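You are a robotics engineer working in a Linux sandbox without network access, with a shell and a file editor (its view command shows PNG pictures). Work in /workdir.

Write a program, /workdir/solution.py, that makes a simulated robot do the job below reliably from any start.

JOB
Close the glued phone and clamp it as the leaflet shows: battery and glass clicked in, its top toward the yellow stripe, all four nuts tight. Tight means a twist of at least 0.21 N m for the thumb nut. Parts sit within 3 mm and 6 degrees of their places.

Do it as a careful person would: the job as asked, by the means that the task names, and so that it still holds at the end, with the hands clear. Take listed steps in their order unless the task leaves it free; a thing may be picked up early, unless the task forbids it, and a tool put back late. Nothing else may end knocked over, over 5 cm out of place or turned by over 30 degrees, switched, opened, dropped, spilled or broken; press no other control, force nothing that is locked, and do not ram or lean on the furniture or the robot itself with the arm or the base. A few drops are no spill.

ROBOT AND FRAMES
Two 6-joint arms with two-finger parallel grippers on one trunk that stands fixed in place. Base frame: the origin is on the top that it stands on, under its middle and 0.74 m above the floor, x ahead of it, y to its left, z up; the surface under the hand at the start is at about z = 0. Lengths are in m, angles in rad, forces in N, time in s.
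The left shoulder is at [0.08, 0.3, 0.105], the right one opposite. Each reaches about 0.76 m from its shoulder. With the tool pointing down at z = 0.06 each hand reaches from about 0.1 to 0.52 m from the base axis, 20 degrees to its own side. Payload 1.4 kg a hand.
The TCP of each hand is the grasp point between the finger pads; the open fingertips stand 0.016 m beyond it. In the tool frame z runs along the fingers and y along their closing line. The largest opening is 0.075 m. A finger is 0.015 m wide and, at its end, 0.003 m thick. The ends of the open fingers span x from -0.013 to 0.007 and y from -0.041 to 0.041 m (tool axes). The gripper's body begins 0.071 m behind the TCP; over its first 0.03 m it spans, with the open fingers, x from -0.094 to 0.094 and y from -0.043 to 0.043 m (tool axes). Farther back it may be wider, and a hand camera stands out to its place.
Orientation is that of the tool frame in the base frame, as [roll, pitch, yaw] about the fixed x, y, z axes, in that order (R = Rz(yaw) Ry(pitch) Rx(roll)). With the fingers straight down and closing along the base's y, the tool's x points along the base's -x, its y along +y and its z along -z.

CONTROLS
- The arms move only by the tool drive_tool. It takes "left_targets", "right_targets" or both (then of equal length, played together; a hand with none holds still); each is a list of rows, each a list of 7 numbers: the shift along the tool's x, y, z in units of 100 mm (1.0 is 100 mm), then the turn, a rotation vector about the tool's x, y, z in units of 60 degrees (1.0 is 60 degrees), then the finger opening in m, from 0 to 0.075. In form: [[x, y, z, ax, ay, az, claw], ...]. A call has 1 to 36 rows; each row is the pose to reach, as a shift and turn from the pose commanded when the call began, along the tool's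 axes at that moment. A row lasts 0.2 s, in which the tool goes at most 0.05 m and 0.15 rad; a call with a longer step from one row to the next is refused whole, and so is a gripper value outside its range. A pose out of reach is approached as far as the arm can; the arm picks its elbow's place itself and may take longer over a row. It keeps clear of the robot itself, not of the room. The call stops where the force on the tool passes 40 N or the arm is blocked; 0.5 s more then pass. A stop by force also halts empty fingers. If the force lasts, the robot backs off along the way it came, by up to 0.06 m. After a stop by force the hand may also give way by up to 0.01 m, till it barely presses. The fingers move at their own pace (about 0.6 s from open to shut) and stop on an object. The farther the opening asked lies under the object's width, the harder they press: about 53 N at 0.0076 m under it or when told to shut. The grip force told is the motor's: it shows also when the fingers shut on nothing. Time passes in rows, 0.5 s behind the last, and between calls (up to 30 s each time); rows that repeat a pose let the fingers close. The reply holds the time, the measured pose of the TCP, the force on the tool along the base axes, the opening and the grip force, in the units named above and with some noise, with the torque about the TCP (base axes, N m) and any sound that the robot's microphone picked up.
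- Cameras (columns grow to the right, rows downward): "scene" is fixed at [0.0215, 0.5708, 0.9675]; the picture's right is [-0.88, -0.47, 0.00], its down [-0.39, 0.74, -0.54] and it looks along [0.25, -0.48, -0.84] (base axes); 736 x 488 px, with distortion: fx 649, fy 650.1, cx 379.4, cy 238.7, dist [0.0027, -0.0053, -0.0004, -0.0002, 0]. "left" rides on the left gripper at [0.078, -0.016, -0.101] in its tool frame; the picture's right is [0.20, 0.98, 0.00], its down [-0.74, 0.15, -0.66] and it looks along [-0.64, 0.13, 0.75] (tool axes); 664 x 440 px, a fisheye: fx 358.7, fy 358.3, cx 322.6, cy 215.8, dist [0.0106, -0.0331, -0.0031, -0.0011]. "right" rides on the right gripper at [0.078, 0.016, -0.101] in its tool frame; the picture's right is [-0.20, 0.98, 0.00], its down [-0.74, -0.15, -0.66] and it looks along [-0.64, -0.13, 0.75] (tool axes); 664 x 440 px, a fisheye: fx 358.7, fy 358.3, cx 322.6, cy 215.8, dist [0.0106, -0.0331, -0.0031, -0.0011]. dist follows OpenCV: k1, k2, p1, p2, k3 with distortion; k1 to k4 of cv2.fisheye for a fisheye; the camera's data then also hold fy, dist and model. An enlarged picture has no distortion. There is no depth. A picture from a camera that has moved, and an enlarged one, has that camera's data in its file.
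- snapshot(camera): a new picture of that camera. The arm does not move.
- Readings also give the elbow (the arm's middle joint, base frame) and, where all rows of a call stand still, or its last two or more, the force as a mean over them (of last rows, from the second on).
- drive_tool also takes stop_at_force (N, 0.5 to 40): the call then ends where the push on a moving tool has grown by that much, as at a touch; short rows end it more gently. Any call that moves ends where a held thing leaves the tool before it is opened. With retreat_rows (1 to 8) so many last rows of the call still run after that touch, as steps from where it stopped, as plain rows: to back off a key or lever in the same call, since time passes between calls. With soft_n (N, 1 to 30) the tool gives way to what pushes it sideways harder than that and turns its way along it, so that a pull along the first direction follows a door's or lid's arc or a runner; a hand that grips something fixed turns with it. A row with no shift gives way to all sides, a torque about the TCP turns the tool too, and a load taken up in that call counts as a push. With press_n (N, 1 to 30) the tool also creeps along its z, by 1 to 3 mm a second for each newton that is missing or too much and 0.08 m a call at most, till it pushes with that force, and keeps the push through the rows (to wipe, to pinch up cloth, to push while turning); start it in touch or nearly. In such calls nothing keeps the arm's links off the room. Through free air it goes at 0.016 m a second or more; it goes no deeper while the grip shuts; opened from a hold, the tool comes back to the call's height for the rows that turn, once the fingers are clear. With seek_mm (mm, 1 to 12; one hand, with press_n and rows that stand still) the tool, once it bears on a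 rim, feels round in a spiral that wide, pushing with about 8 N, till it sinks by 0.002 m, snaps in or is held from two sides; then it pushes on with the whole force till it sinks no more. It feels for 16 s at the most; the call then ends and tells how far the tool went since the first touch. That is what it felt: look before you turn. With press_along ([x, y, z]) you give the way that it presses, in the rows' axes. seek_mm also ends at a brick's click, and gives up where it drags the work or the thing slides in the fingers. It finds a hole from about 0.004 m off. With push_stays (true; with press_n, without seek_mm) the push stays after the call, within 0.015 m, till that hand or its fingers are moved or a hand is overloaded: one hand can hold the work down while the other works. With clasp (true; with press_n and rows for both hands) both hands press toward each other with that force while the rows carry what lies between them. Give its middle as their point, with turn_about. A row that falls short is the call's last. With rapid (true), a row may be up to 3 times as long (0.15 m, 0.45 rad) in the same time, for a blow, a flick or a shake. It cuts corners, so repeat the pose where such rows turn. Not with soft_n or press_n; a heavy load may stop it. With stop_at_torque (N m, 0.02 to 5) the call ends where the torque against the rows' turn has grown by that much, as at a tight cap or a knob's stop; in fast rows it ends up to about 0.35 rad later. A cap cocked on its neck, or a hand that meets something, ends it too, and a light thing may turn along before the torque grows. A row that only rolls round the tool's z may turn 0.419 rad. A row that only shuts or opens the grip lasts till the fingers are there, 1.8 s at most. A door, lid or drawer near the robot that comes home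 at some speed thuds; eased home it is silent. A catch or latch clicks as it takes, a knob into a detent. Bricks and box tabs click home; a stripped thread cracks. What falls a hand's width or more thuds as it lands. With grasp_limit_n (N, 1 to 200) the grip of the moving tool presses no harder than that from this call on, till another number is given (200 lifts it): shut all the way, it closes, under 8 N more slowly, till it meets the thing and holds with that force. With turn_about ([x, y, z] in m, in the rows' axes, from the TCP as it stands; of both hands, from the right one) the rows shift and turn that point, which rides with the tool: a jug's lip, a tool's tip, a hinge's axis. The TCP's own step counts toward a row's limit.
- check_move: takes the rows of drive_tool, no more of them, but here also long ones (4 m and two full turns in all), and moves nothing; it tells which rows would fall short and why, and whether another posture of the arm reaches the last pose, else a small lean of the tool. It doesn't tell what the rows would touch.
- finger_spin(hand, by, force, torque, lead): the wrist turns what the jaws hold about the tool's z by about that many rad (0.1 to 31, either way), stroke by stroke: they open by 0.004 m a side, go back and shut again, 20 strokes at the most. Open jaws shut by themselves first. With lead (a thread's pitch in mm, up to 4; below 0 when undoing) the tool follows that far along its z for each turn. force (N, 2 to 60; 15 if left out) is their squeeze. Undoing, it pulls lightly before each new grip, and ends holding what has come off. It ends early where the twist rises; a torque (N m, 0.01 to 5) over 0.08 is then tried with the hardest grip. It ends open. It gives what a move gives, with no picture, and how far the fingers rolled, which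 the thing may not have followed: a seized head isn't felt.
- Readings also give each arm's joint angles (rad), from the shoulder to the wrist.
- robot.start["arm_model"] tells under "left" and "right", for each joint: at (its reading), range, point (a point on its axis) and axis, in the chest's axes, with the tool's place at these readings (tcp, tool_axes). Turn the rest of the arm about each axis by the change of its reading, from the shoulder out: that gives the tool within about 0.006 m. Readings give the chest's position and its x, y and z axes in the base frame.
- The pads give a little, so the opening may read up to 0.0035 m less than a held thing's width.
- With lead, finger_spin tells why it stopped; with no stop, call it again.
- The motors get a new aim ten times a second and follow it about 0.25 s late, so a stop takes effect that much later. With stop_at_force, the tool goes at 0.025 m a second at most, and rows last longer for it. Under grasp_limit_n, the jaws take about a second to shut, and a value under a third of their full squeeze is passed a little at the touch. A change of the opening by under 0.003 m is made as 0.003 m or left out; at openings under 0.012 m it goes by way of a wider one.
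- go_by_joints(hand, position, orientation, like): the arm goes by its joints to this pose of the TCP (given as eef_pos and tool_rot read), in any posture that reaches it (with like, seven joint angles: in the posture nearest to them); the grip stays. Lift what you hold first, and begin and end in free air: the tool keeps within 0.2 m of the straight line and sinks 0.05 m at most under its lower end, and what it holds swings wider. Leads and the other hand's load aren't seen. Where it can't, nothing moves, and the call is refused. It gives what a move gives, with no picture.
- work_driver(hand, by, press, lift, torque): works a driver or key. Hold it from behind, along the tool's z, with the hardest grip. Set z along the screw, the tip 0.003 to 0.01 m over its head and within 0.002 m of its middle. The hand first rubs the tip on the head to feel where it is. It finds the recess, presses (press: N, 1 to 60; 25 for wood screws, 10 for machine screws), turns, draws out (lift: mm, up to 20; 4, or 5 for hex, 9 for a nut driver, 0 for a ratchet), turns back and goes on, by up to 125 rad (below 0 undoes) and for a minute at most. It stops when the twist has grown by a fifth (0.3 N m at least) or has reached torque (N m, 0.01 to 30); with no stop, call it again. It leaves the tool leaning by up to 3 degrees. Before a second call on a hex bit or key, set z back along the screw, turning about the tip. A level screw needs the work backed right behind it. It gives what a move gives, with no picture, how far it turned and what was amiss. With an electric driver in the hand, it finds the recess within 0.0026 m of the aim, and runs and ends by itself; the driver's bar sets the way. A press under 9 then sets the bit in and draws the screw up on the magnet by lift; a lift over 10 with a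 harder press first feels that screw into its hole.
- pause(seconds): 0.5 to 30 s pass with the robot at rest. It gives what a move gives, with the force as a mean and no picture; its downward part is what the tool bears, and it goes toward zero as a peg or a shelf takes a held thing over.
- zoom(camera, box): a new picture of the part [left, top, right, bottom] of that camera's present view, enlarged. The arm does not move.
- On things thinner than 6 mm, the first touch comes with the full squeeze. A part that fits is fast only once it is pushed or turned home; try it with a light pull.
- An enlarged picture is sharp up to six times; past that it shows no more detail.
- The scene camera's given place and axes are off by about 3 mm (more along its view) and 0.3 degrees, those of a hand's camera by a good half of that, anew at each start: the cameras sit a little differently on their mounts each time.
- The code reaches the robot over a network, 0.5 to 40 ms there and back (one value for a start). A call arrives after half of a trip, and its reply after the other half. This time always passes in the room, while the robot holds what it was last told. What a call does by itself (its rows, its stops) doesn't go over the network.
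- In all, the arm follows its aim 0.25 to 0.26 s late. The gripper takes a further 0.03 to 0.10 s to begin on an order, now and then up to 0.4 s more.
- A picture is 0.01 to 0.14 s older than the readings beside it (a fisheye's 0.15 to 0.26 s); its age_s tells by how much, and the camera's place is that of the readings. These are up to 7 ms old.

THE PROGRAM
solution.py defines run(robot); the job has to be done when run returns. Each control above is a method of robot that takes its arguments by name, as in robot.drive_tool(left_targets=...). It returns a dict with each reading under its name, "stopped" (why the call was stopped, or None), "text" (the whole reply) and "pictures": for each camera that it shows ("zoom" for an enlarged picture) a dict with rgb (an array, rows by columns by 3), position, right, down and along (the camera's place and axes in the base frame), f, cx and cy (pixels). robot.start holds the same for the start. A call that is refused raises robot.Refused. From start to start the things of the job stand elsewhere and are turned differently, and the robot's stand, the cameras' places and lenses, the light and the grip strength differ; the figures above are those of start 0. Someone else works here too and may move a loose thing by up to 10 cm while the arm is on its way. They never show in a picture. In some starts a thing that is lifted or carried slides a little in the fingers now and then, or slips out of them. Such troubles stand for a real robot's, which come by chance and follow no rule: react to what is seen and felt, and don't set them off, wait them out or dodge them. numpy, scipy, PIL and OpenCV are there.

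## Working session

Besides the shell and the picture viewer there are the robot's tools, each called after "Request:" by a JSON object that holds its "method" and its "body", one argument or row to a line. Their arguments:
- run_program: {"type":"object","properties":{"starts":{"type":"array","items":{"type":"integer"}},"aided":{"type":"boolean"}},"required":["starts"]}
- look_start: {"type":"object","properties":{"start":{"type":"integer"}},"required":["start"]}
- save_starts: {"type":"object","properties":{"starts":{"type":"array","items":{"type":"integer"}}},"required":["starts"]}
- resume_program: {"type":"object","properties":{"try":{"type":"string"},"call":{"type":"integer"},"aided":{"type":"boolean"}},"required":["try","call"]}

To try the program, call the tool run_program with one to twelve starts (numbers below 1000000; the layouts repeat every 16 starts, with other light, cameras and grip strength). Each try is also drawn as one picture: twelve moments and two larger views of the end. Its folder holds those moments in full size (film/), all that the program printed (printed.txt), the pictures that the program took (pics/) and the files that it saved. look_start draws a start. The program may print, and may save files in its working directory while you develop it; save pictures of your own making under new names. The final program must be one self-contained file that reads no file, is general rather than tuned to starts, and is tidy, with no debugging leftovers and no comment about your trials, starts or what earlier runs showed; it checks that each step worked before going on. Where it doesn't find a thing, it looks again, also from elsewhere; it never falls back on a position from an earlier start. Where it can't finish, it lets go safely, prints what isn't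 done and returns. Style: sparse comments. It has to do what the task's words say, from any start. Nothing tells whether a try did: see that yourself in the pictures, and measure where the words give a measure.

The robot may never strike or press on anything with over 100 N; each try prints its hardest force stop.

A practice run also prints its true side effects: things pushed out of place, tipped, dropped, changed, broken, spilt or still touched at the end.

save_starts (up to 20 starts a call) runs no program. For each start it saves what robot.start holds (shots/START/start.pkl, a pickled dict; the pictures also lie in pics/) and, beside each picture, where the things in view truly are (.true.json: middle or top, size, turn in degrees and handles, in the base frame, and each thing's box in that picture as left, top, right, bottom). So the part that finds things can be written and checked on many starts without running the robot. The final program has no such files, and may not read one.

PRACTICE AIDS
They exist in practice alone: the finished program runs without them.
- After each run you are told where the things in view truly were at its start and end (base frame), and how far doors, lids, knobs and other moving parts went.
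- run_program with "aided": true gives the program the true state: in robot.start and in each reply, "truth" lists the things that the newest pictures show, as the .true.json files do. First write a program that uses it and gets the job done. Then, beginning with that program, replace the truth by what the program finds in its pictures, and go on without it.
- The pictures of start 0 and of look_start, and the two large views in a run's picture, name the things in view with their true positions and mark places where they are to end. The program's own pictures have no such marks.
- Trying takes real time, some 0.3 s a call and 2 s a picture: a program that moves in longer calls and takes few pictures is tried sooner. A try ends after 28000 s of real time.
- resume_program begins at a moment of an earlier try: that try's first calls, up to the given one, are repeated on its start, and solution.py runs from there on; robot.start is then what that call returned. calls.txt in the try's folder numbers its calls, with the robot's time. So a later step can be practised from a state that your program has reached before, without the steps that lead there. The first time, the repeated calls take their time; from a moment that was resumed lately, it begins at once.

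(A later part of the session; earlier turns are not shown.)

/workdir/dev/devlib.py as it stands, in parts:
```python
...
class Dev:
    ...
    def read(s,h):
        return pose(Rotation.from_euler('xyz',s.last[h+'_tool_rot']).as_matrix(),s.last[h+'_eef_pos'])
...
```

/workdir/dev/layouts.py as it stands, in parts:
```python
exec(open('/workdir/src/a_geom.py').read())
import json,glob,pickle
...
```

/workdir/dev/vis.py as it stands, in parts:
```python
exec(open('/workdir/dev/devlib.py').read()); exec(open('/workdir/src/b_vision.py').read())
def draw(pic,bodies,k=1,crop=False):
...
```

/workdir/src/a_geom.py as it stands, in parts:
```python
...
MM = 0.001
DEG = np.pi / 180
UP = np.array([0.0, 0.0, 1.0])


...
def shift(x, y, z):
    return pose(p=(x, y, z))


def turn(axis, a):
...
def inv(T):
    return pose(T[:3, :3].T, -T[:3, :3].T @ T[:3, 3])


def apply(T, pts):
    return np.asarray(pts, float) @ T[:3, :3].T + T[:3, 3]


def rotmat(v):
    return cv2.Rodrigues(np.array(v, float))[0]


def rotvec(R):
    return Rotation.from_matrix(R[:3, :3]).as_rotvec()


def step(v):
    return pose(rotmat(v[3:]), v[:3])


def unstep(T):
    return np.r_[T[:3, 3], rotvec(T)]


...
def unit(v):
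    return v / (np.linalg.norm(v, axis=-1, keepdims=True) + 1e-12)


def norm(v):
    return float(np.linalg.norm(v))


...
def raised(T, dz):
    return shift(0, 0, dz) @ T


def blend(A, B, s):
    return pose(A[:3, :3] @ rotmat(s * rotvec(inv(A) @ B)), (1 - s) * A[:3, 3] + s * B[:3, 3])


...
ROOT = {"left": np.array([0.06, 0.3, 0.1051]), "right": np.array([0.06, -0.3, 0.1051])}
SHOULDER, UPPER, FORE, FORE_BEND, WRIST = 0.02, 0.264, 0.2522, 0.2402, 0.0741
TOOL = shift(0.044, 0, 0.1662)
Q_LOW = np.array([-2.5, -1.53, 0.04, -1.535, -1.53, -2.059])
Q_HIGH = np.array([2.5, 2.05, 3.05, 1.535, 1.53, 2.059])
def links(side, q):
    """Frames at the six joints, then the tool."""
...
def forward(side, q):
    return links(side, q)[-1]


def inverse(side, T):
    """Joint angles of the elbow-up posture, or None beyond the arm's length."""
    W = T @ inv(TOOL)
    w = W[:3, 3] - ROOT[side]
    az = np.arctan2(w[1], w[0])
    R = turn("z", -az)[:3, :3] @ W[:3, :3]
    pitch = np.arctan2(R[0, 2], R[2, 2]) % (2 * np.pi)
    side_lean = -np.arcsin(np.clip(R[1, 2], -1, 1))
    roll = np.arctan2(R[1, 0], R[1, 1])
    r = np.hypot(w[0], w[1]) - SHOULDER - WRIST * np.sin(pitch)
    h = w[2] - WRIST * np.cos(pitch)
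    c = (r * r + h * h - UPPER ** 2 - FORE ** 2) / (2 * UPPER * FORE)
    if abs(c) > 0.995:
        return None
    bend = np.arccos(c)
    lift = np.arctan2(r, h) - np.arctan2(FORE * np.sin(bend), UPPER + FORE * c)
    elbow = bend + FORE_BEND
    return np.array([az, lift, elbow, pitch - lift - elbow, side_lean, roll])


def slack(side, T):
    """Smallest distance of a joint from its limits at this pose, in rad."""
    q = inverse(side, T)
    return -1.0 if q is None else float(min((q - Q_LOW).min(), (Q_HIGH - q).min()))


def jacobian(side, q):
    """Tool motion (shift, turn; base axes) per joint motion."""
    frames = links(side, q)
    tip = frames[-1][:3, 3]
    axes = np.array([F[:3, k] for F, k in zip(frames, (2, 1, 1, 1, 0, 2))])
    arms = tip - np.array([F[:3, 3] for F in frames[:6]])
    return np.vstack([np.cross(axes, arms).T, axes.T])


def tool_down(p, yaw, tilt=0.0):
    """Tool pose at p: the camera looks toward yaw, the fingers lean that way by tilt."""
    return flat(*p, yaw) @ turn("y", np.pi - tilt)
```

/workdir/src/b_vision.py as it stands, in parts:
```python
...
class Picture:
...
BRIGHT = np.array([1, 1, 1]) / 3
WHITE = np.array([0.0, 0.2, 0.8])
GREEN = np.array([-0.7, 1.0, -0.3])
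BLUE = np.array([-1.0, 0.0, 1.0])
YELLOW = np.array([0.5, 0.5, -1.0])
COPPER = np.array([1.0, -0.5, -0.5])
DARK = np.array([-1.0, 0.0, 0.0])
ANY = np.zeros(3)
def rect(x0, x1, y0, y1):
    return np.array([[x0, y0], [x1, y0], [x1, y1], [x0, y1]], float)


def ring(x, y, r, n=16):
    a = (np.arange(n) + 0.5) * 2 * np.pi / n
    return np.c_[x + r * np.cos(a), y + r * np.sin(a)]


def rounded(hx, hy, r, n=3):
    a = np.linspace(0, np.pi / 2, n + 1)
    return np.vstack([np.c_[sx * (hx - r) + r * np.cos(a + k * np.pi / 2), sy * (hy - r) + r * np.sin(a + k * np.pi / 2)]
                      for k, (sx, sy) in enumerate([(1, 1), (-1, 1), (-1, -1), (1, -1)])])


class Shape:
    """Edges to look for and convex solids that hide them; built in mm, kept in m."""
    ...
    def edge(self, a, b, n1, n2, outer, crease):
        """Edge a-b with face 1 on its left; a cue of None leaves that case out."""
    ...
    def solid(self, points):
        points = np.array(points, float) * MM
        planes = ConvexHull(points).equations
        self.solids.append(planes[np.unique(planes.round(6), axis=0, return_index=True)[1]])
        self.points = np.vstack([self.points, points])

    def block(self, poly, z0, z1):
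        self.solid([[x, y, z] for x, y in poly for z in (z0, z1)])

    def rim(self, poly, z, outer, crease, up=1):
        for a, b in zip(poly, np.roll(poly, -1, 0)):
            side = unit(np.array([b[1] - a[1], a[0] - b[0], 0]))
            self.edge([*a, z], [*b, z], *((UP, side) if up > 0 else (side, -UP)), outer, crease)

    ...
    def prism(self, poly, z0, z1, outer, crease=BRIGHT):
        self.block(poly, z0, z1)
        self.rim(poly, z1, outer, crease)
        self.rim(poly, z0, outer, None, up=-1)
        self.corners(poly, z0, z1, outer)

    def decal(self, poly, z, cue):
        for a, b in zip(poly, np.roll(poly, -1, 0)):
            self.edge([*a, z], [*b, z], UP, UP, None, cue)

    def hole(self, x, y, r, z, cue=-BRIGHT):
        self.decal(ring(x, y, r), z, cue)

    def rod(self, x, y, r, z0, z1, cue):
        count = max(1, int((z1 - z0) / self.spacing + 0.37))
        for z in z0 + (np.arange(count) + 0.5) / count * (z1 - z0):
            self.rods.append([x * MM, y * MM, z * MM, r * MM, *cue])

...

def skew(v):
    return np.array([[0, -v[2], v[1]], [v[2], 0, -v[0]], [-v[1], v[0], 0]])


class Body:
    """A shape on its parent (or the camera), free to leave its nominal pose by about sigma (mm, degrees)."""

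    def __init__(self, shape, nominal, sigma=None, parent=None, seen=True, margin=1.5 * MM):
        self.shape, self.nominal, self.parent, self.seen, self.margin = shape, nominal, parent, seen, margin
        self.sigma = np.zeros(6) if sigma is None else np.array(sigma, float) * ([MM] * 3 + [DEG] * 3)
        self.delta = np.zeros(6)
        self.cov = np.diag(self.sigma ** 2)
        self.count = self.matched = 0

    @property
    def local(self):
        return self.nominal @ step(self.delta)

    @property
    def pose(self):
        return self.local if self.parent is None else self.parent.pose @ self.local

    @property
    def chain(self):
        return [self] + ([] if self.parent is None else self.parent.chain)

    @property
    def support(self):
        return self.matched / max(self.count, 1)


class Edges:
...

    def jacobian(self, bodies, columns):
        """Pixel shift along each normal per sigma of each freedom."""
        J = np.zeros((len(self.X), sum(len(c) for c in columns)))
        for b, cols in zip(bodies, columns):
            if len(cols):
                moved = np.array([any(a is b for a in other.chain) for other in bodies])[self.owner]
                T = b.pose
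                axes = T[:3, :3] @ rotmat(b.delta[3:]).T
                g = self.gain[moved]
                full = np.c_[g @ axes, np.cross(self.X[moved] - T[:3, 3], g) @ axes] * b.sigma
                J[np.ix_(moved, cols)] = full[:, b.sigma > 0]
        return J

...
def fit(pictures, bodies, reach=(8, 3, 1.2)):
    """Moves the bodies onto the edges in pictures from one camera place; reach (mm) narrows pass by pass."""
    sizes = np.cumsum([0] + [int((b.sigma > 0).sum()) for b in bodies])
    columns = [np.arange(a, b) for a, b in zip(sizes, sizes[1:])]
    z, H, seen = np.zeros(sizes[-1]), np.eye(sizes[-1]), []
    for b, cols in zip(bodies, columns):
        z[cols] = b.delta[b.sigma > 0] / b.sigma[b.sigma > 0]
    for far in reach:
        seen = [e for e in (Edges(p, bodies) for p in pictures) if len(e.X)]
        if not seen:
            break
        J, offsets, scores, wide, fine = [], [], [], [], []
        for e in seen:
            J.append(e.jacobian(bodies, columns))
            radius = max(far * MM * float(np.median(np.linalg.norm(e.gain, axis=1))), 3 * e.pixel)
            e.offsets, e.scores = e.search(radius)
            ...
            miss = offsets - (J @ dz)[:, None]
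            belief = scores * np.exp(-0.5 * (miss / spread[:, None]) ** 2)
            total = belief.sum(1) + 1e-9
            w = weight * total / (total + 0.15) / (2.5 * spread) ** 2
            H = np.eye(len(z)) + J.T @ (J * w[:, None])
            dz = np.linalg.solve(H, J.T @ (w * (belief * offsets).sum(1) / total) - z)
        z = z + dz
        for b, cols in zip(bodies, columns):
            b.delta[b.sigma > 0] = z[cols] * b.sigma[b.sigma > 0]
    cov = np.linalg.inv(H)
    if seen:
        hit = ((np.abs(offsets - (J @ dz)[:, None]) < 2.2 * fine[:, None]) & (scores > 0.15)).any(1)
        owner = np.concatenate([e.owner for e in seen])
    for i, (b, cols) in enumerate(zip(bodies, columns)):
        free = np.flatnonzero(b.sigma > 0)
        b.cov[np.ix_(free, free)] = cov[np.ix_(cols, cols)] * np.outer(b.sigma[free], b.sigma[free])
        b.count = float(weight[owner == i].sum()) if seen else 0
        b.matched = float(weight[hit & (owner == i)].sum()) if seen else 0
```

View /workdir/pics/a.png

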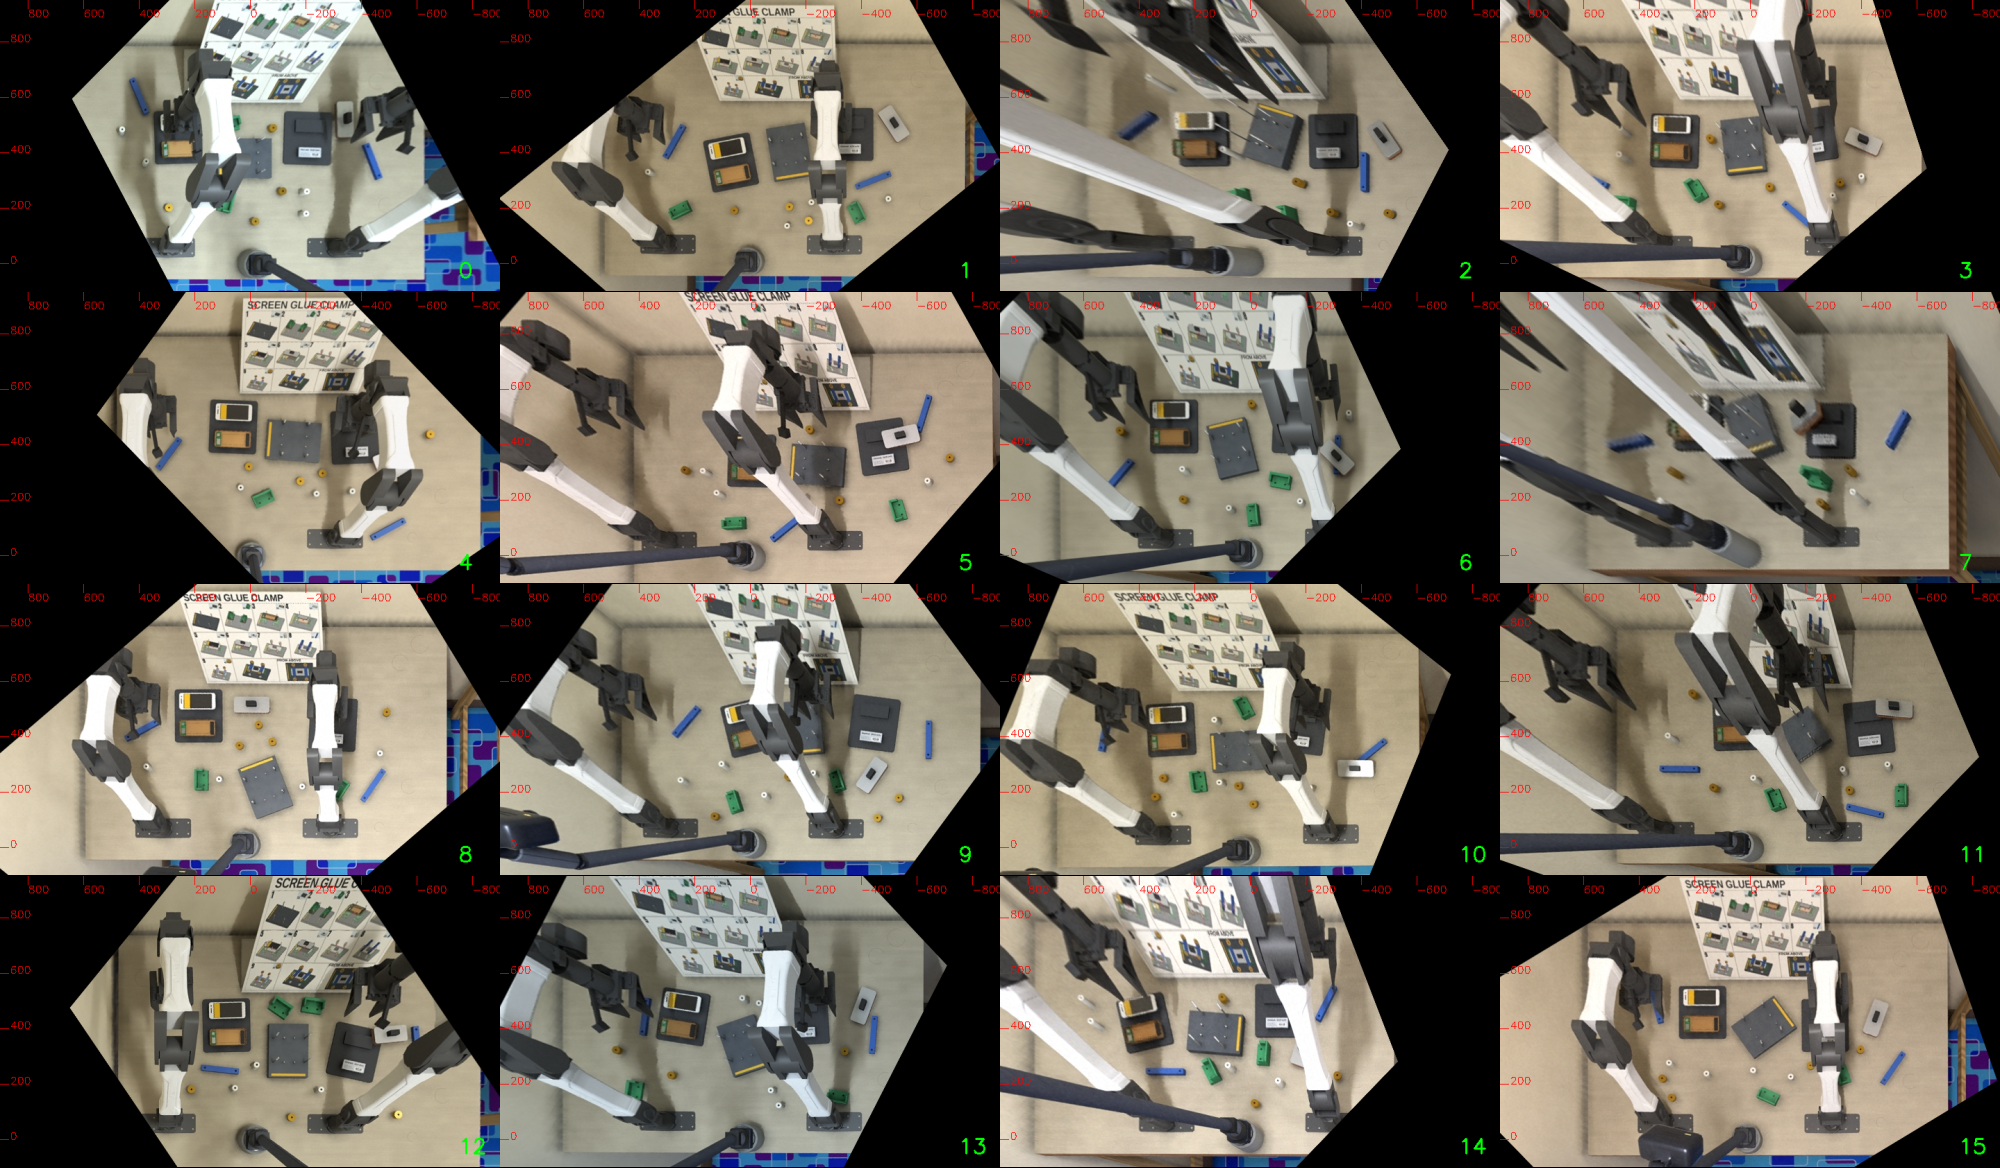

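View /workdir/pics/l1.png

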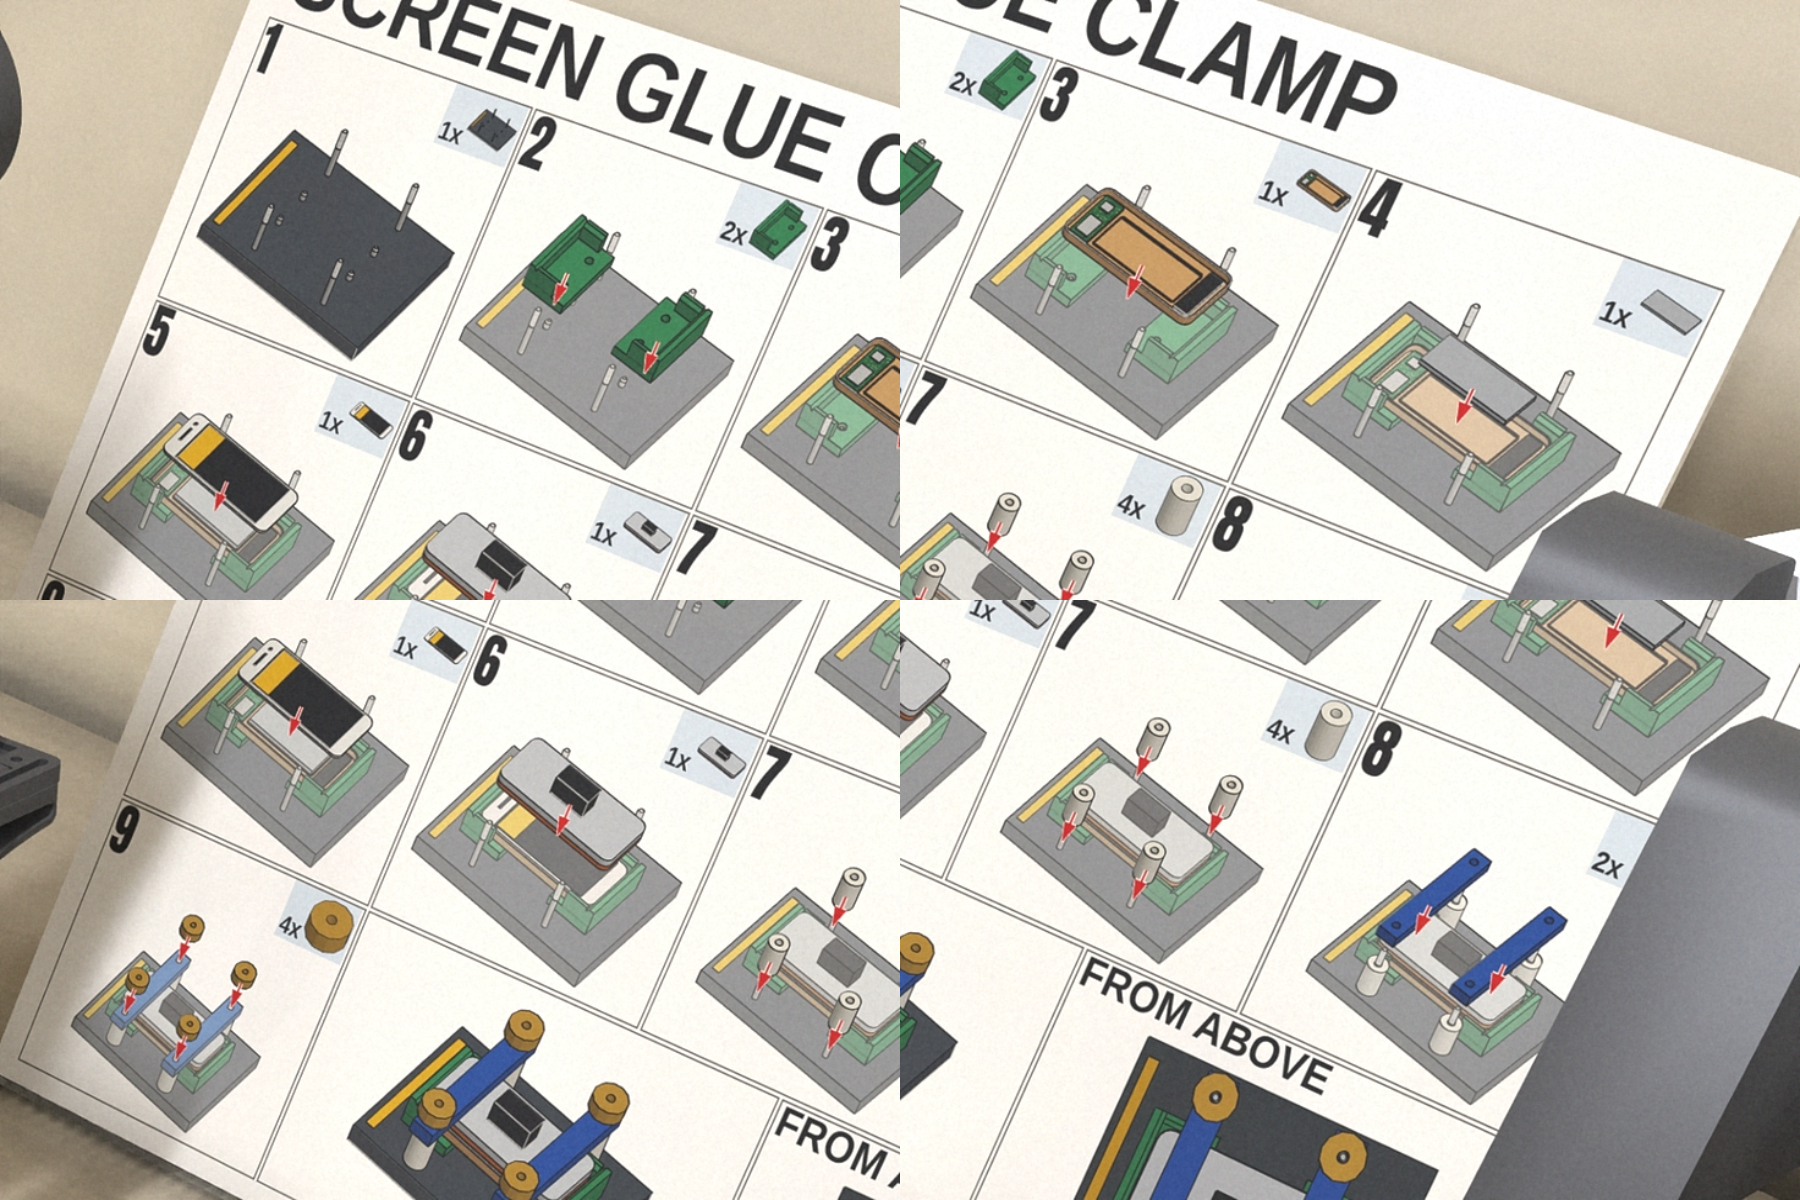

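```bash
cd /workdir && df -h . | tail -1 && ls runs/008_start0/pics | head -8 && python3 - <<'EOF'
s=open('src/a_geom.py').read()
a=s.index('def inverse(side, T):'); b=s.index('def jacobian(')
s=s[:a]+'''def inverse(side, T):
    """Joint angles of the elbow-up posture for one or many poses; NaN beyond the arm's length."""
    W = T @ inv(TOOL)
    x, y, z = np.moveaxis(W[..., :3, 3] - ROOT[side], -1, 0)
    az = np.arctan2(y, x)
    cos, sin = np.cos(az)[..., None], np.sin(az)[..., None]
    out, across = cos * W[..., 0, :3] + sin * W[..., 1, :3], cos * W[..., 1, :3] - sin * W[..., 0, :3]
    pitch = np.arctan2(out[..., 2], W[..., 2, 2]) % (2 * np.pi)
    side_lean = -np.arcsin(np.clip(across[..., 2], -1, 1))
    roll = np.arctan2(across[..., 0], across[..., 1])
    r = np.hypot(x, y) - SHOULDER - WRIST * np.sin(pitch)
    h = z - WRIST * np.cos(pitch)
    c = (r * r + h * h - UPPER ** 2 - FORE ** 2) / (2 * UPPER * FORE)
    bend = np.arccos(np.where(np.abs(c) < 0.995, c, np.nan))
    lift = np.arctan2(r, h) - np.arctan2(FORE * np.sin(bend), UPPER + FORE * c)
    elbow = bend + FORE_BEND
    return np.stack([az, lift, elbow, pitch - lift - elbow, side_lean, roll], -1)


def leeway(q):
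    """Smallest distance of a joint from its limits, in rad."""
    return np.nan_to_num(np.minimum(q - Q_LOW, Q_HIGH - q).min(-1), nan=-1.0)


'''+s[b:]
s=s.replace('''def jacobian(side, q):
    """Tool motion (shift, turn; base axes) per joint motion."""
    frames = links(side, q)
    tip = frames[-1][:3, 3]
''','''def jacobian(side, q, point):
    """Motion (shift, turn; base axes) per joint motion of a point given in the tool's frame."""
    frames = links(side, q)
    tip = apply(frames[-1], point)
''')
s=s.replace('UP = np.array([0.0, 0.0, 1.0])','UP = np.array([0.0, 0.0, 1.0])\nUNITS = np.array([MM] * 3 + [DEG] * 3)')
open('src/a_geom.py','w').write(s)

s=open('src/b_vision.py').read()
a=s.index('def skew(v):'); b=s.index('    @property\n    def local')
s=s[:a]+'''class Body:
    """A shape on its parent or the camera, free to leave its nominal pose by spread @ z with z about 1."""

    def __init__(self, shape, nominal, parent=None, spread=None, seen=True, margin=1.5 * MM):
        self.shape, self.nominal, self.parent, self.seen, self.margin = shape, nominal, parent, seen, margin
        self.spread = np.zeros((6, 0)) if spread is None else spread
        self.z = np.zeros(self.spread.shape[1])
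        self.cov = np.eye(len(self.z))
        self.count = self.matched = 0

    @property
    def delta(self):
        return self.spread @ self.z

'''+s[b:]
s=s.replace('''class Body:''','''def loose(*sigma):
    """A spread from shifts in mm and turns in degrees."""
    return np.diag(UNITS * sigma)[:, np.array(sigma) > 0]


class Body:''')
s=s.replace('''                full = np.c_[g @ axes, np.cross(self.X[moved] - T[:3, 3], g) @ axes] * b.sigma
                J[np.ix_(moved, cols)] = full[:, b.sigma > 0]
''','''                J[np.ix_(moved, cols)] = np.c_[g @ axes, np.cross(self.X[moved] - T[:3, 3], g) @ axes] @ b.spread
''')
s=s.replace("[int((b.sigma > 0).sum()) for b in bodies]","[len(b.z) for b in bodies]")
s=s.replace('''    z, H, seen = np.zeros(sizes[-1]), np.eye(sizes[-1]), []
    for b, cols in zip(bodies, columns):
        z[cols] = b.delta[b.sigma > 0] / b.sigma[b.sigma > 0]
''','''    z, H, seen = np.concatenate([b.z for b in bodies]), np.eye(sizes[-1]), []
''')
s=s.replace("            b.delta[b.sigma > 0] = z[cols] * b.sigma[b.sigma > 0]\n","            b.z = z[cols]\n")
s=s.replace('''        free = np.flatnonzero(b.sigma > 0)
        b.cov[np.ix_(free, free)] = cov[np.ix_(cols, cols)] * np.outer(b.sigma[free], b.sigma[free])
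''','''        b.cov = cov[np.ix_(cols, cols)]
''')
open('src/b_vision.py','w').write(s)
EOF
cp -r src dev/src_old_note 2>/dev/null; rm -rf dev/src_old_note
cat > src/c_parts.py <<'EOF'


# ---------------------------------------------------------------- the parts (mm; z = 0 at the foot)

X_AXIS, Y_AXIS = np.eye(3)[:2]
STUDS = [(-42, -55), (42, 55), (42, -55), (-42, 55)]
PLATE, STUD_TOP = 15, 60


def mirrored(shape, sign, a, b, n1, n2, outer, crease):
    m = np.array([1, sign, 1])
    a, b = (a, b)[::sign]
    shape.edge(m * a, m * b, m * unit(np.array(n1, float)), m * unit(np.array(n2, float)), outer, crease)


def base_shape():
    s = Shape(3.0, graze=0.4)
    s.prism(rect(-95, 95, -70, 70), 0.5, 14.5, DARK, None)
    s.decal(rect(-90.1, -82, -60, 60), 15.1, YELLOW)
    s.spacing = 1.5
    for x, y in STUDS:
        s.block(ring(x, y, 2.5, 8), PLATE, STUD_TOP)
        s.rod(x, y, 3, 46, 59, ANY)
        s.rod(x, y, 2.7, 20, 43, ANY)
        s.decal(ring(x, y, 2.2, 10), 60.3, ANY)
        s.decal(ring(np.sign(x) * 42.7, np.sign(y) * 18, 1.4, 8), 22.3, BRIGHT)
    return s


def cradle_shape():
    s = Shape(1.5)
    floor, knee, top = 7.5, 19.5, 22.5
    s.block(rect(-22, 22, -36, 36), 0, floor)
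    s.rim(rect(-22, 22, -36, 36), 0, GREEN, None, up=-1)
    s.corners(rect(-22, 22, -36, 36), 0, floor, GREEN)
    s.solid([[x, y, z] for y in (-36, 36) for x, z in [(14, floor), (22, floor), (22, top), (17, top), (14, knee)]])
    back, side = unit(np.array([-1.0, 0, 1])), (0, -1, 1)
    s.edge([-22, 36, floor], [-22, -36, floor], UP, -X_AXIS, GREEN, BRIGHT)
    s.edge([22, -36, top], [22, 36, top], UP, X_AXIS, GREEN, BRIGHT)
    s.edge([17, 36, top], [17, -36, top], UP, back, GREEN, BRIGHT)
    s.edge([14, 29.7, knee], [14, -29.7, knee], back, -X_AXIS, GREEN, BRIGHT)
    for g in (1, -1):
        s.solid([[x, g * y, z] for x in (-8, 14)
                 for y, z in [(29.7, floor), (36, floor), (36, top), (32.7, top), (29.7, knee)]])
        mirrored(s, g, [-8, 36, floor], [-22, 36, floor], UP, Y_AXIS, GREEN, BRIGHT)
        mirrored(s, g, [14, 36, top], [-8, 36, top], UP, Y_AXIS, GREEN, BRIGHT)
        mirrored(s, g, [22, 36, top], [17, 36, top], UP, Y_AXIS, GREEN, BRIGHT)
        mirrored(s, g, [-8, 36, top], [-8, 32.7, top], UP, -X_AXIS, GREEN, BRIGHT)
        mirrored(s, g, [-8, 32.7, top], [14, 32.7, top], UP, side, None, BRIGHT)
        mirrored(s, g, [-8, 29.7, knee], [14, 29.7, knee], side, -Y_AXIS, None, BRIGHT)
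        mirrored(s, g, [-8, 36, floor], [-8, 36, top], Y_AXIS, -X_AXIS, GREEN, None)
        mirrored(s, g, [22, 36, floor], [22, 36, top], X_AXIS, Y_AXIS, GREEN, None)
        s.hole(-8, g * 18, 3.7, floor, -GREEN / 2 - BRIGHT)
    return s


def phone_shape():
    s = Shape(2.0)
    outline = rounded(64, 29, 8)
    s.block(outline, 0, 1)
    for g in (1, -1):
        s.block(rect(-58, 58, *sorted([g * 27.6, g * 29])), 0, 7)
        s.block(rect(*sorted([g * 62.6, g * 64]), -23, 23), 0, 7)
    s.rim(outline, 7, COPPER, BRIGHT)
    s.rim(outline, 0.2, COPPER, None, up=-1)
    for inlay, cue in ((rect(-59.5, -41.5, -24.2, 24.2), GREEN), (rect(45.4, 58.4, -23.2, 23.2), DARK)):
        s.block(inlay, 1, 4.5)
        s.rim(inlay, 4.5, cue, None)
        s.rim(inlay, 1.5, cue, None, up=-1)
    return s


def battery_shape():
    s = Shape(2.0)
    s.prism(rect(-39, 39, -17, 17), 0, 4, WHITE, None)
    return s


def glass_shape():
    s = Shape(2.0)
    s.prism(rounded(64, 29, 8), 2.3, 4, WHITE, None)
    s.decal(rect(-48, 52, -26, 26), 4, -WHITE)
    s.edge([-26, -24, 4], [-26, 24, 4], UP, UP, None, YELLOW)
    s.decal(rect(-57.5, -54.5, -9, 9), 4, -BRIGHT)
    return s


def pad_shape():
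    s = Shape(2.0)
    outline = rounded(63.5, 28.5, 8)
    s.block(outline, 0, 10)
    s.rim(outline, 10, (BLUE + WHITE) / 2, BRIGHT)
    s.rim(outline, 0, COPPER, None, up=-1)
    for a, b in zip(outline, np.roll(outline, -1, 0)):
        n = unit(np.array([b[1] - a[1], a[0] - b[0], 0]))
        s.edge([*a, 4.2], [*b, 4.2], n, n, None, -COPPER)
    s.prism(rect(-17.5, 17.5, -8.8, 8.8), 10, 25.5, -BRIGHT, None)
    return s


def sleeve_shape():
    s = Shape(1.0)
    s.block(ring(0, 0, 10), 0, 28)
    s.rim(ring(0, 0, 10.03, 40), 28, WHITE, BRIGHT)
    s.rim(ring(0, 0, 10.03, 40), 0, WHITE, None, up=-1)
    s.rod(0, 0, 10, 1, 27, WHITE)
    s.hole(0, 0, 3.6, 28)
    return s


def bar_shape():
    s = Shape(1.5)
    s.prism(rect(-10, 10, -67, 67), 0, 10, BLUE)
    for y in (-55, 55):
        s.hole(0, y, 3.8, 10, -BLUE / 2 - BRIGHT)
    return s


def nut_shape():
    s = Shape(1.0)
    s.prism(ring(0, 0, 14.1, 12), 5, 15, YELLOW, YELLOW)
    s.hole(0, 0, 3.4, 15)
    s.block(ring(0, 0, 8), 0, 5)
    s.rim(ring(0, 0, 8), 0, YELLOW, None, up=-1)
    return s


def finger_shape(g):
    """The finger on the +y (g = 1) or -y side, its pad at y = 0."""
    s = Shape(1.5, graze=0.02)
    mirrored(s, g, [-7.15, -0.2, 13], [-44.1, 1.72, -29], -Y_AXIS, (-1, 0, 0.8), -BRIGHT, None)
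    mirrored(s, g, [4, -0.2, 15], [-4, -0.2, 15], -Y_AXIS, UP, -BRIGHT, None)
    mirrored(s, g, [6.84, 3.7, 10], [7.19, 8.48, -16], (0, 1, 0.2), X_AXIS, -BRIGHT, None)
    mirrored(s, g, [7.28, 12.04, -23], [7.13, 21.39, -45], (0, 1, 0.5), X_AXIS, -BRIGHT, None)
    for sections in ([(15, -5.4, 0, 2.8), (-19, -35, 1.2, 9.5)], [(-19, -35, 1.2, 9.5), (-46, -59, 2.4, 22)],
                     [(-46, -59, 2.4, 22), (-62, -92, 2.8, 24)]):
        s.solid([[x, g * y, z] for z, back, inner, outer in sections for x in (back, 7.2) for y in (inner, outer)])
    return s


def palm_shape():
    s = Shape()
    s.block(rect(-94, 16, -50, 50), -100, -56)
    return s


FINGERS = {g: finger_shape(g) for g in (1, -1)}
PALM = palm_shape()
TIP = 16 * MM


class Kind:
    """A part's shape, how many turns leave it alike, and its grips as (x, y, fingertip z, yaw, width, cost)."""

    def __init__(self, name, shape, turns=1, grips=()):
        self.name, self.shape, self.turns, self.grips = name, shape, turns, grips
        self.height = shape.points[:, 2].max()
        self.radius = np.linalg.norm(shape.points[:, :2], axis=1).max()
        self.alike = np.array([turn("z", 2 * np.pi * k / turns) for k in range(turns)])


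BASE = Kind("base", base_shape())
CRADLE = Kind("cradle", cradle_shape(), 1, [(18, 0, 10.5, yaw, 8, 0) for yaw in (90, -90)])
PHONE = Kind("phone", phone_shape(), 1, [(0, 0, z, yaw, 58, cost) for yaw in (0, 180) for z, cost in ((-1, 0), (2, 1))])
BATTERY = Kind("battery", battery_shape(), 2, [(0, 0, 0.8, 0, 34, 0)])
GLASS = Kind("glass", glass_shape(), 1, [(0, 0, z, yaw, 58, cost) for yaw in (0, 180) for z, cost in ((0, 0), (1, 1))])
PAD = Kind("pad", pad_shape(), 2, [(0, 0, 13, 0, 17.6, 0), (0, 0, 13, 90, 35, 0.5)])
SLEEVE = Kind("sleeve", sleeve_shape(), 24, [(0, 0, 15, 0, 20, 0)])
BAR = Kind("bar", bar_shape(), 2, [(0, y, 2.5, 90, 20, abs(y) / 20) for y in (0, -20, 20)])
NUT = Kind("nut", nut_shape(), 12, [(0, 0, 5, 0, 27.3, 0)])
EOF
cat > src/d_arm.py <<'EOF'


# ---------------------------------------------------------------- what is believed about cameras, arms and parts

class Trouble(Exception):
    """A step went wrong and may be tried again."""


class Belief:
    """Joint covariance of the errors of all arms, cameras and parts (an error-state Kalman filter)."""

    def __init__(self):
        self.P = np.zeros((0, 0))

    def add(self, sigma):
        self.P = np.pad(self.P, (0, len(sigma)))
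        index = np.arange(len(self.P) - len(sigma), len(self.P))
        self.loosen(index, sigma)
        return index

    def loosen(self, index, sigma, keep=1.0):
        self.P[index] *= np.reshape(keep, (-1, 1))
        self.P[:, index] *= keep
        self.P[index, index] += np.square(sigma)

    def expect(self, eye, part):
        """The part's pose in the camera, how far it may be off, and what an offset tells about all errors."""
        def seen_with(dx):
            return inv(eye.camera(eye.x + dx)) @ part.pose

        T, eps = seen_with(0), 1e-5
        H = np.zeros((6, len(self.P)))
        H[:, eye.index] = np.transpose([unstep(inv(T) @ seen_with(eps * e)) for e in np.eye(len(eye.x))]) / eps
        H[:, part.index] = np.eye(6)
        spread = np.linalg.cholesky(H @ self.P @ H.T + np.diag((UNITS * eye.noise) ** 2))
        return T, spread, np.linalg.solve(spread, H @ self.P).T


class SceneCamera:
    name = "scene"
    noise = np.array([0.4, 0.4, 0.4, 0.1, 0.1, 0.1])

    def __init__(self, belief, picture):
        self.mount = picture.pose
        self.x = np.zeros(6)
        self.index = belief.add(UNITS * [3, 3, 5, 0.3, 0.3, 0.3])

    def camera(self, x=None):
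        return self.mount @ step(self.x if x is None else x)

    def absorb(self, dx):
        self.x = self.x + dx


class Part:
    def __init__(self, belief, kind, T, sigma):
        self.belief, self.kind, self.pose = belief, kind, T
        self.index = belief.add(UNITS * sigma)
        self.slot = None

    def put(self, T, sigma):
        self.pose = T
        self.belief.loosen(self.index, UNITS * sigma, keep=0.0)

    def absorb(self, dx):
        self.pose = self.pose @ step(dx)


# ---------------------------------------------------------------- an arm

PLAY = DEG * np.array([0.2, 0.1, 0.1, 0.15, 0.17, 0.12])
LAG = DEG * np.array([0.2, 0.4, 0.42, 0.35, 0.35, 0.3])
JITTER = DEG * np.array([0.09, 0.15, 0.17, 0.14, 0.12, 0.14])
WANDER = 0.15 * DEG
Q_MID = np.array([0.0, 0.5, 1.5, 1.2, 0.0, 0.0])
JOINT_SETS = [np.flatnonzero([k >> j & 1 for j in range(6)]) for k in range(1, 64)]
WIDE_OPEN = 0.075


class Wire:
    """The line to the robot; keeps its newest readings."""

    def __init__(self, robot):
        self.robot, self.readings, self.sounds = robot, robot.start, ""

    def call(self, control, **args):
        try:
            reply = getattr(self.robot, control)(**args)
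        except self.robot.Refused as refusal:
            raise Trouble(f"{control} refused: {refusal}")
        if "t" in reply:
            self.readings = reply
            self.sounds += " ".join(line for line in reply["text"].splitlines() if line.startswith("sound"))
        return reply

    def picture(self, camera, box=None):
        if box is None:
            return Picture(self.call("snapshot", camera=camera)["pictures"][camera])
        return Picture(self.call("zoom", camera=camera, box=[int(round(v)) for v in box])["pictures"]["zoom"])


class Arm:
    """Moves in true poses. Its errors x are: stand, joint offsets, joint gains, passing joint errors, tool."""
    noise = np.array([0.12, 0.12, 0.12, 0.06, 0.06, 0.06])

    def __init__(self, wire, belief, name, picture):
        self.wire, self.belief, self.name = wire, belief, name
        self.command = self.reading
        self.link = inverse(name, self.reading)
        self.mount = inv(self.reading) @ picture.pose
        self.jaws = self.opening
        self.x = np.zeros(30)
        self.index = belief.add(np.r_[UNITS * [1.5, 1.5, 1.5, 0.15, 0.15, 0.15], DEG * np.array([1.5, 2, 2, 2.5, 1.5, 3]),
                                      DEG * np.array([0.3, 0.8, 0.8, 0.8, 0.3, 0.3]), [WANDER] * 6,
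                                      UNITS * [1, 1, 1, 0.2, 0.2, 0.2]])
        self.held = self.grip = None

    @property
    def reading(self):
        r = self.wire.readings
        return pose(Rotation.from_euler("xyz", r[self.name + "_tool_rot"]).as_matrix(), r[self.name + "_eef_pos"])

    @property
    def opening(self):
        return self.wire.readings[self.name + "_opening"]

    @property
    def force(self):
        r = self.wire.readings
        return np.array(r.get(self.name + "_mean force", r[self.name + "_wrist_force"]))

    @property
    def torque(self):
        return np.array(self.wire.readings[self.name + "_wrist_torque"])

    @property
    def pose(self):
        return self.model(self.link, self.x)

    def model(self, q, x):
        return step(x[:6]) @ forward(self.name, q + x[6:12] + x[12:18] * (q - Q_MID) + x[18:24]) @ step(x[24:])

    def joints(self, T):
        x = self.x
        q = inverse(self.name, inv(step(x[:6])) @ T @ inv(step(x[24:])))
        return (q - x[6:12] - x[18:24] + x[12:18] * Q_MID) / (1 + x[12:18])

    def camera(self, x=None):
        return self.model(self.link, self.x if x is None else x) @ self.mount

    def absorb(self, dx):
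        self.x = self.x + dx

    def hand(self, seen=False, spread=None):
        """Palm and fingers as bodies before the hand's camera."""
        palm = Body(PALM, inv(self.mount), spread=spread, seen=False, margin=1.2 * MM)
        return [palm] + [Body(FINGERS[g], shift(0, g * self.opening / 2, 0), palm, seen=seen, margin=1.2 * MM)
                         for g in (1, -1)]

    def note(self, way):
        """Takes up the gear play along the way gone and ages the passing errors."""
        before, q = self.link, inverse(self.name, self.reading)
        for aim in way:
            self.link = np.clip(self.link, aim - PLAY - LAG, aim + PLAY + LAG)
        self.link = np.clip(self.link, q - PLAY, q + PLAY)
        moved = np.abs(np.diff([before, *way, self.link], axis=0)).sum(0) if len(way) > 4 else np.abs(self.link - before)
        keep = np.exp(-moved / (12 * DEG)) * (1 - 0.1 * np.minimum(moved / (0.3 * DEG), 1))
        self.x[18:24] *= keep
        self.belief.loosen(self.index[18:24], WANDER * np.sqrt(1 - keep ** 2), keep)

    def send(self, aims, jaws=None, **options):
        """Plays joint aims as rows; returns why the robot stopped, if it did."""
        jaws = np.broadcast_to(self.jaws if jaws is None else jaws, len(aims))
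        rows, last, q = [], self.command, inverse(self.name, self.command)
        for aim, width in zip(aims, jaws):
            d = unstep(inv(last) @ forward(self.name, aim))
            n = int(max(norm(d[:3]) / 0.045, norm(d[3:]) / 0.146)) + 1
            rows += [(q + (aim - q) * k / n, width) for k in range(1, n + 1)]
            last, q = forward(self.name, aim), aim
        while rows:
            count = len(rows) if len(rows) <= 36 else min(36, len(rows) - 4)
            batch, rows = rows[:count], rows[count:]
            targets = [[*map(float, unstep(inv(self.command) @ forward(self.name, q)) / (UNITS * ([100] * 3 + [60] * 3))),
                        float(np.clip(width, 0, WIDE_OPEN))] for q, width in batch]
            stopped = self.wire.call("drive_tool", **{self.name + "_targets": targets}, **options)["stopped"]
            self.jaws = batch[-1][1]
            self.command = self.reading if stopped else forward(self.name, batch[-1][0])
            self.note([] if stopped else [q for q, _ in batch])
            if stopped:
                return stopped
        return None

    def aims(self, way):
        """Joint aims that run ahead of a way by the friction's lag; idle joints keep their aim."""
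        lead = np.clip((inverse(self.name, self.command) - self.link) / (PLAY + LAG), -1, 1)
        aims = []
        for a, b in zip([self.link, *way], way):
            lead = np.clip(lead + (b - a) / (0.08 * DEG), -1, 1)
            aims.append(np.clip(b + lead * (PLAY + LAG), Q_LOW, Q_HIGH))
        return aims

    def follow(self, way, jaws=None, rest=2):
        if np.isnan(way).any():
            raise Trouble("out of reach")
        aims = self.aims(way)
        stopped = self.send(aims + aims[-1:] * rest, jaws)
        if stopped:
            raise Trouble(stopped)

    def line(self, goal, pace=10 * MM):
        start = self.pose
        d = unstep(inv(start) @ goal)
        n = int(max(norm(d[:3]) / pace, norm(d[3:]) / 0.12)) + 1
        return list(self.joints(np.array([blend(start, goal, k / n) for k in range(1, n + 1)])))

    def glide(self, goal, pace=10 * MM, jaws=None, rest=2):
        self.follow(self.line(goal, pace), jaws, rest)

    def set_jaws(self, width, rest=2, **options):
        stopped = self.send([inverse(self.name, self.command)] * (1 + rest), width, **options)
        if stopped:
            raise Trouble(stopped)

    def miss(self, goal, point):
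        now = self.pose
        return np.r_[apply(goal, point) - apply(now, point), rotvec(goal @ inv(now))]

    def settle(self, goal, tolerance, point=(0, 0, TIP), tries=8):
        """Nudges as few joints as will do till a point of the tool is within tolerance (mm, degrees; base axes)."""
        tolerance, boost = UNITS * tolerance, np.zeros(6)
        for done in range(tries):
            miss = self.miss(goal, point) / tolerance
            if np.abs(miss).max() < 1:
                return done
            J = jacobian(self.name, self.link, point) / tolerance[:, None]
            best = (np.inf, None, None)
            for joints in JOINT_SETS:
                dq = np.linalg.lstsq(J[:, joints], miss, rcond=None)[0]
                cost = norm(miss - J[:, joints] @ dq) ** 2 + norm(J[:, joints] * JITTER[joints]) ** 2
                best = min(best, (cost, joints, dq), key=lambda b: b[0])
            _, joints, dq = best
            aim, before = inverse(self.name, self.command), self.link
            aim[joints] = before[joints] + dq + np.sign(dq) * (PLAY + LAG + boost)[joints]
            stopped = self.send([np.clip(aim, Q_LOW, Q_HIGH)] * 3)
            if stopped:
                raise Trouble(stopped)
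            stuck = (self.link - before)[joints] / dq < 0.35
            boost[joints] = np.where(stuck, boost[joints] + 0.1 * DEG, 0)
        return tries
EOF
cat > src/e_plan.py <<'EOF'


# ---------------------------------------------------------------- room for the hand

def hand_points():
    """Points under one finger (y from its pad) and under the rest of the hand, in the tool's frame."""
    finger = []
    for z in np.r_[np.arange(16, -4, -2.5), np.arange(-4, -60, -5)]:
        back = np.interp(-z, [-16, 19, 46, 60], [-5.5, -35, -64, -94])
        thick = np.interp(-z, [-16, 19, 46, 60], [3, 9.5, 22, 24])
        n = int((7 - back) / 7) + 2
        finger += [(x, y, z) for x in np.linspace(back, 7, n) for y in (0, thick)]
        finger += [(x, y, z) for x in (back, 7) for y in np.arange(6, thick, 6)]
    body = [(x, y, -58) for x in np.linspace(-96, 16, 15) for y in np.linspace(-50, 50, 13)]
    body += [(x, y, -78) for x in np.linspace(20, 100, 9) for y in np.linspace(-40, 40, 9)]
    body += [(x, y, z) for x, y in ring(-44, 0, 45, 12) for z in (-130, -190, -250)]
    body += [(100, y, -125) for y in (-40, 0, 40)]
    return np.array(finger) * MM, np.array(body) * MM


FINGER_POINTS, BODY_POINTS = hand_points()


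def hand_cloud(opening):
    finger = FINGER_POINTS + [0, opening / 2, 0]
    return np.vstack([finger, finger * [1, -1, 1], BODY_POINTS])


class Terrain:
    """Heights of everything on the table, one cell per mm."""
    corner, cells = np.array([-0.2, -1.0]), (1100, 1900)

    def __init__(self, solids):
        self.height = np.zeros(self.cells, np.uint8)
        for points in sorted(solids, key=lambda p: p[:, 2].max()):
            outline = cv2.convexHull(np.round((points[:, :2] - self.corner)[:, ::-1] / MM).astype(np.int32))
            cv2.fillConvexPoly(self.height, outline, int(np.clip(np.ceil(points[:, 2].max() / MM - 0.3), 0, 255)))
        self.grown = {}

    def under(self, points, margin):
        if margin not in self.grown:
            self.grown[margin] = cv2.dilate(self.height, cv2.getStructuringElement(
                cv2.MORPH_ELLIPSE if margin < 5 else cv2.MORPH_RECT, (2 * margin + 1,) * 2))
        cell = np.clip(np.round((points[..., :2] - self.corner) / MM), 0, np.array(self.cells) - 1).astype(int)
        return self.grown[margin][cell[..., 0], cell[..., 1]] * MM

    def clearance(self, poses, cloud, margin, floor=0.0):
        """Height of each pose's lowest point over whatever stands within margin (mm) of it."""
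        points = cloud @ np.swapaxes(poses[..., :3, :3], -1, -2) + poses[..., None, :3, 3]
        under = self.under(points, margin)
        return (np.minimum(points[..., 2], 0.254) - np.where(under > 0, np.maximum(under, floor), floor)).min(-1)


# ---------------------------------------------------------------- choosing grips and ways

TILTS = DEG * np.array([0, 5, 10, 15, 20, 25, 30, 35, -5, -10, -15, -20, -25])


class Grip:
    """The tool's pose in the part's frame, leaning about the line on which the fingers close."""

    def __init__(self, grip, tilt):
        x, y, z, yaw, width, cost = grip
        self.width, self.tilt = width * MM, tilt
        self.cost = cost + (tilt / (18 * DEG)) ** 2 * (1 if tilt > 0 else 1.5)
        self.pose = tool_down(MM * np.array([x, y, z + 5.5 * abs(np.sin(tilt))]), yaw * DEG, tilt) @ shift(0, 0, -TIP)


def strain(arm, poses, lift, opening, terrain):
    """What it costs to stand at each pose and to rise from it by lift; infinite where that can't be done."""
    room = np.minimum(leeway(arm.joints(poses)), leeway(arm.joints(raised(poses, lift))))
    cost = np.where(room > 2.5 * DEG, (np.maximum(12 * DEG - room, 0) / (7 * DEG)) ** 2, np.inf)
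    able = np.flatnonzero(np.isfinite(cost))
    if len(able):
        cloud = hand_cloud(opening)
        tight = terrain.clearance(poses[able], cloud, 2, floor=0.5 * MM)
        roomy = terrain.clearance(poses[able], cloud[cloud[:, 2] < 5 * MM], 7)
        cost[able] += np.where(tight > -0.01 * MM, np.clip((6 * MM - roomy) / (8 * MM), 0, 2), np.inf)
    return cost


def within_reach(arm, T):
    """Joint angles for this pose, leaning the tool as little as the wrist demands."""
    out = T[:3, 3] - ROOT[arm.name]
    axis = unit(np.array([out[1], -out[0], 0]))
    leans = DEG * np.r_[np.arange(0, 60, 1.0), np.arange(-1, -40, -1.0)]
    q = arm.joints(np.array([pose(rotmat(axis * a) @ T[:3, :3], T[:3, 3]) for a in leans]))
    return q[np.argmax(np.minimum(leeway(q), 2 * DEG) - 0.001 * np.abs(leans))]


def eased(arm, corners, pace):
    """Rows along a polyline of joint angles that start and end gently."""
    corners = np.array(corners)
    poses = [forward(arm.name, q) for q in corners]
    need = [max(norm(d[:3]) / pace, norm(d[3:]) / 0.135, np.abs(b - a).max() / 0.16, 1e-6)
            for a, b, d in zip(corners, corners[1:], (unstep(inv(A) @ B) for A, B in zip(poses, poses[1:])))]
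    along = np.r_[0, np.cumsum(need)]
    n = int(along[-1]) + 3
    speed = np.minimum(np.minimum(np.arange(1, n + 1), np.arange(n, 0, -1)) / 3, 1)
    at = np.cumsum(speed) / speed.sum() * along[-1]
    return list(np.stack([np.interp(at, along, corners[:, j]) for j in range(6)], 1))


def route(arm, goal, terrain, cloud, pace):
    """Up, across at the lowest height that is clear, and down to the goal."""
    start = arm.pose

    def column(T, z):
        n = int(max(z - T[2, 3], 0) / 0.02) + 1
        return [within_reach(arm, raised(T, max(z - T[2, 3], 0) * k / n)) for k in range(1, n + 1)]

    def drawn_in(T, z, radius):
        out = (T[:3, 3] - ROOT[arm.name]) * [1, 1, 0]
        return within_reach(arm, shift(*(out * (np.clip(norm(out), 0.2, radius) / norm(out) - 1))) @ raised(T, max(z - T[2, 3], 0)))

    best = (-np.inf, None)
    for z, radius in [(z, None) for z in (0.07, 0.09, 0.11, 0.13)] + [(z, r) for r in (0.36, 0.26) for z in (0.12, 0.16)]:
        up, down = column(start, z), column(goal, z)[::-1]
        via = [up[-1]] + ([drawn_in(T, z, radius) for T in (start, goal)] if radius else []) + [down[0]]
        if leeway(np.array(via)).min() < -1 * DEG:
            continue
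        across = [a + (b - a) * s for a, b in zip(via, via[1:])
                  for s in np.linspace(0, 1, int(np.abs(b - a).max() / 0.06) + 2)]
        poses = np.array([arm.model(q, arm.x) for q in across])
        clear = terrain.clearance(poses, cloud, 12, floor=28 * MM)
        best = max(best, (clear.min(), [arm.link] + up + across + down + [within_reach(arm, goal)]), key=lambda b: b[0])
        if best[0] > 12 * MM:
            break
    if best[0] < -20 * MM:
        raise Trouble("no clear way")
    return eased(arm, best[1], pace)
EOF
```

```text
/dev/vda        252G  2.7G   79G   4% /
000_left.json
000_left.png
000_right.json
000_right.png
000_scene.json
000_scene.png
003_zoom.json
003_zoom.png
```

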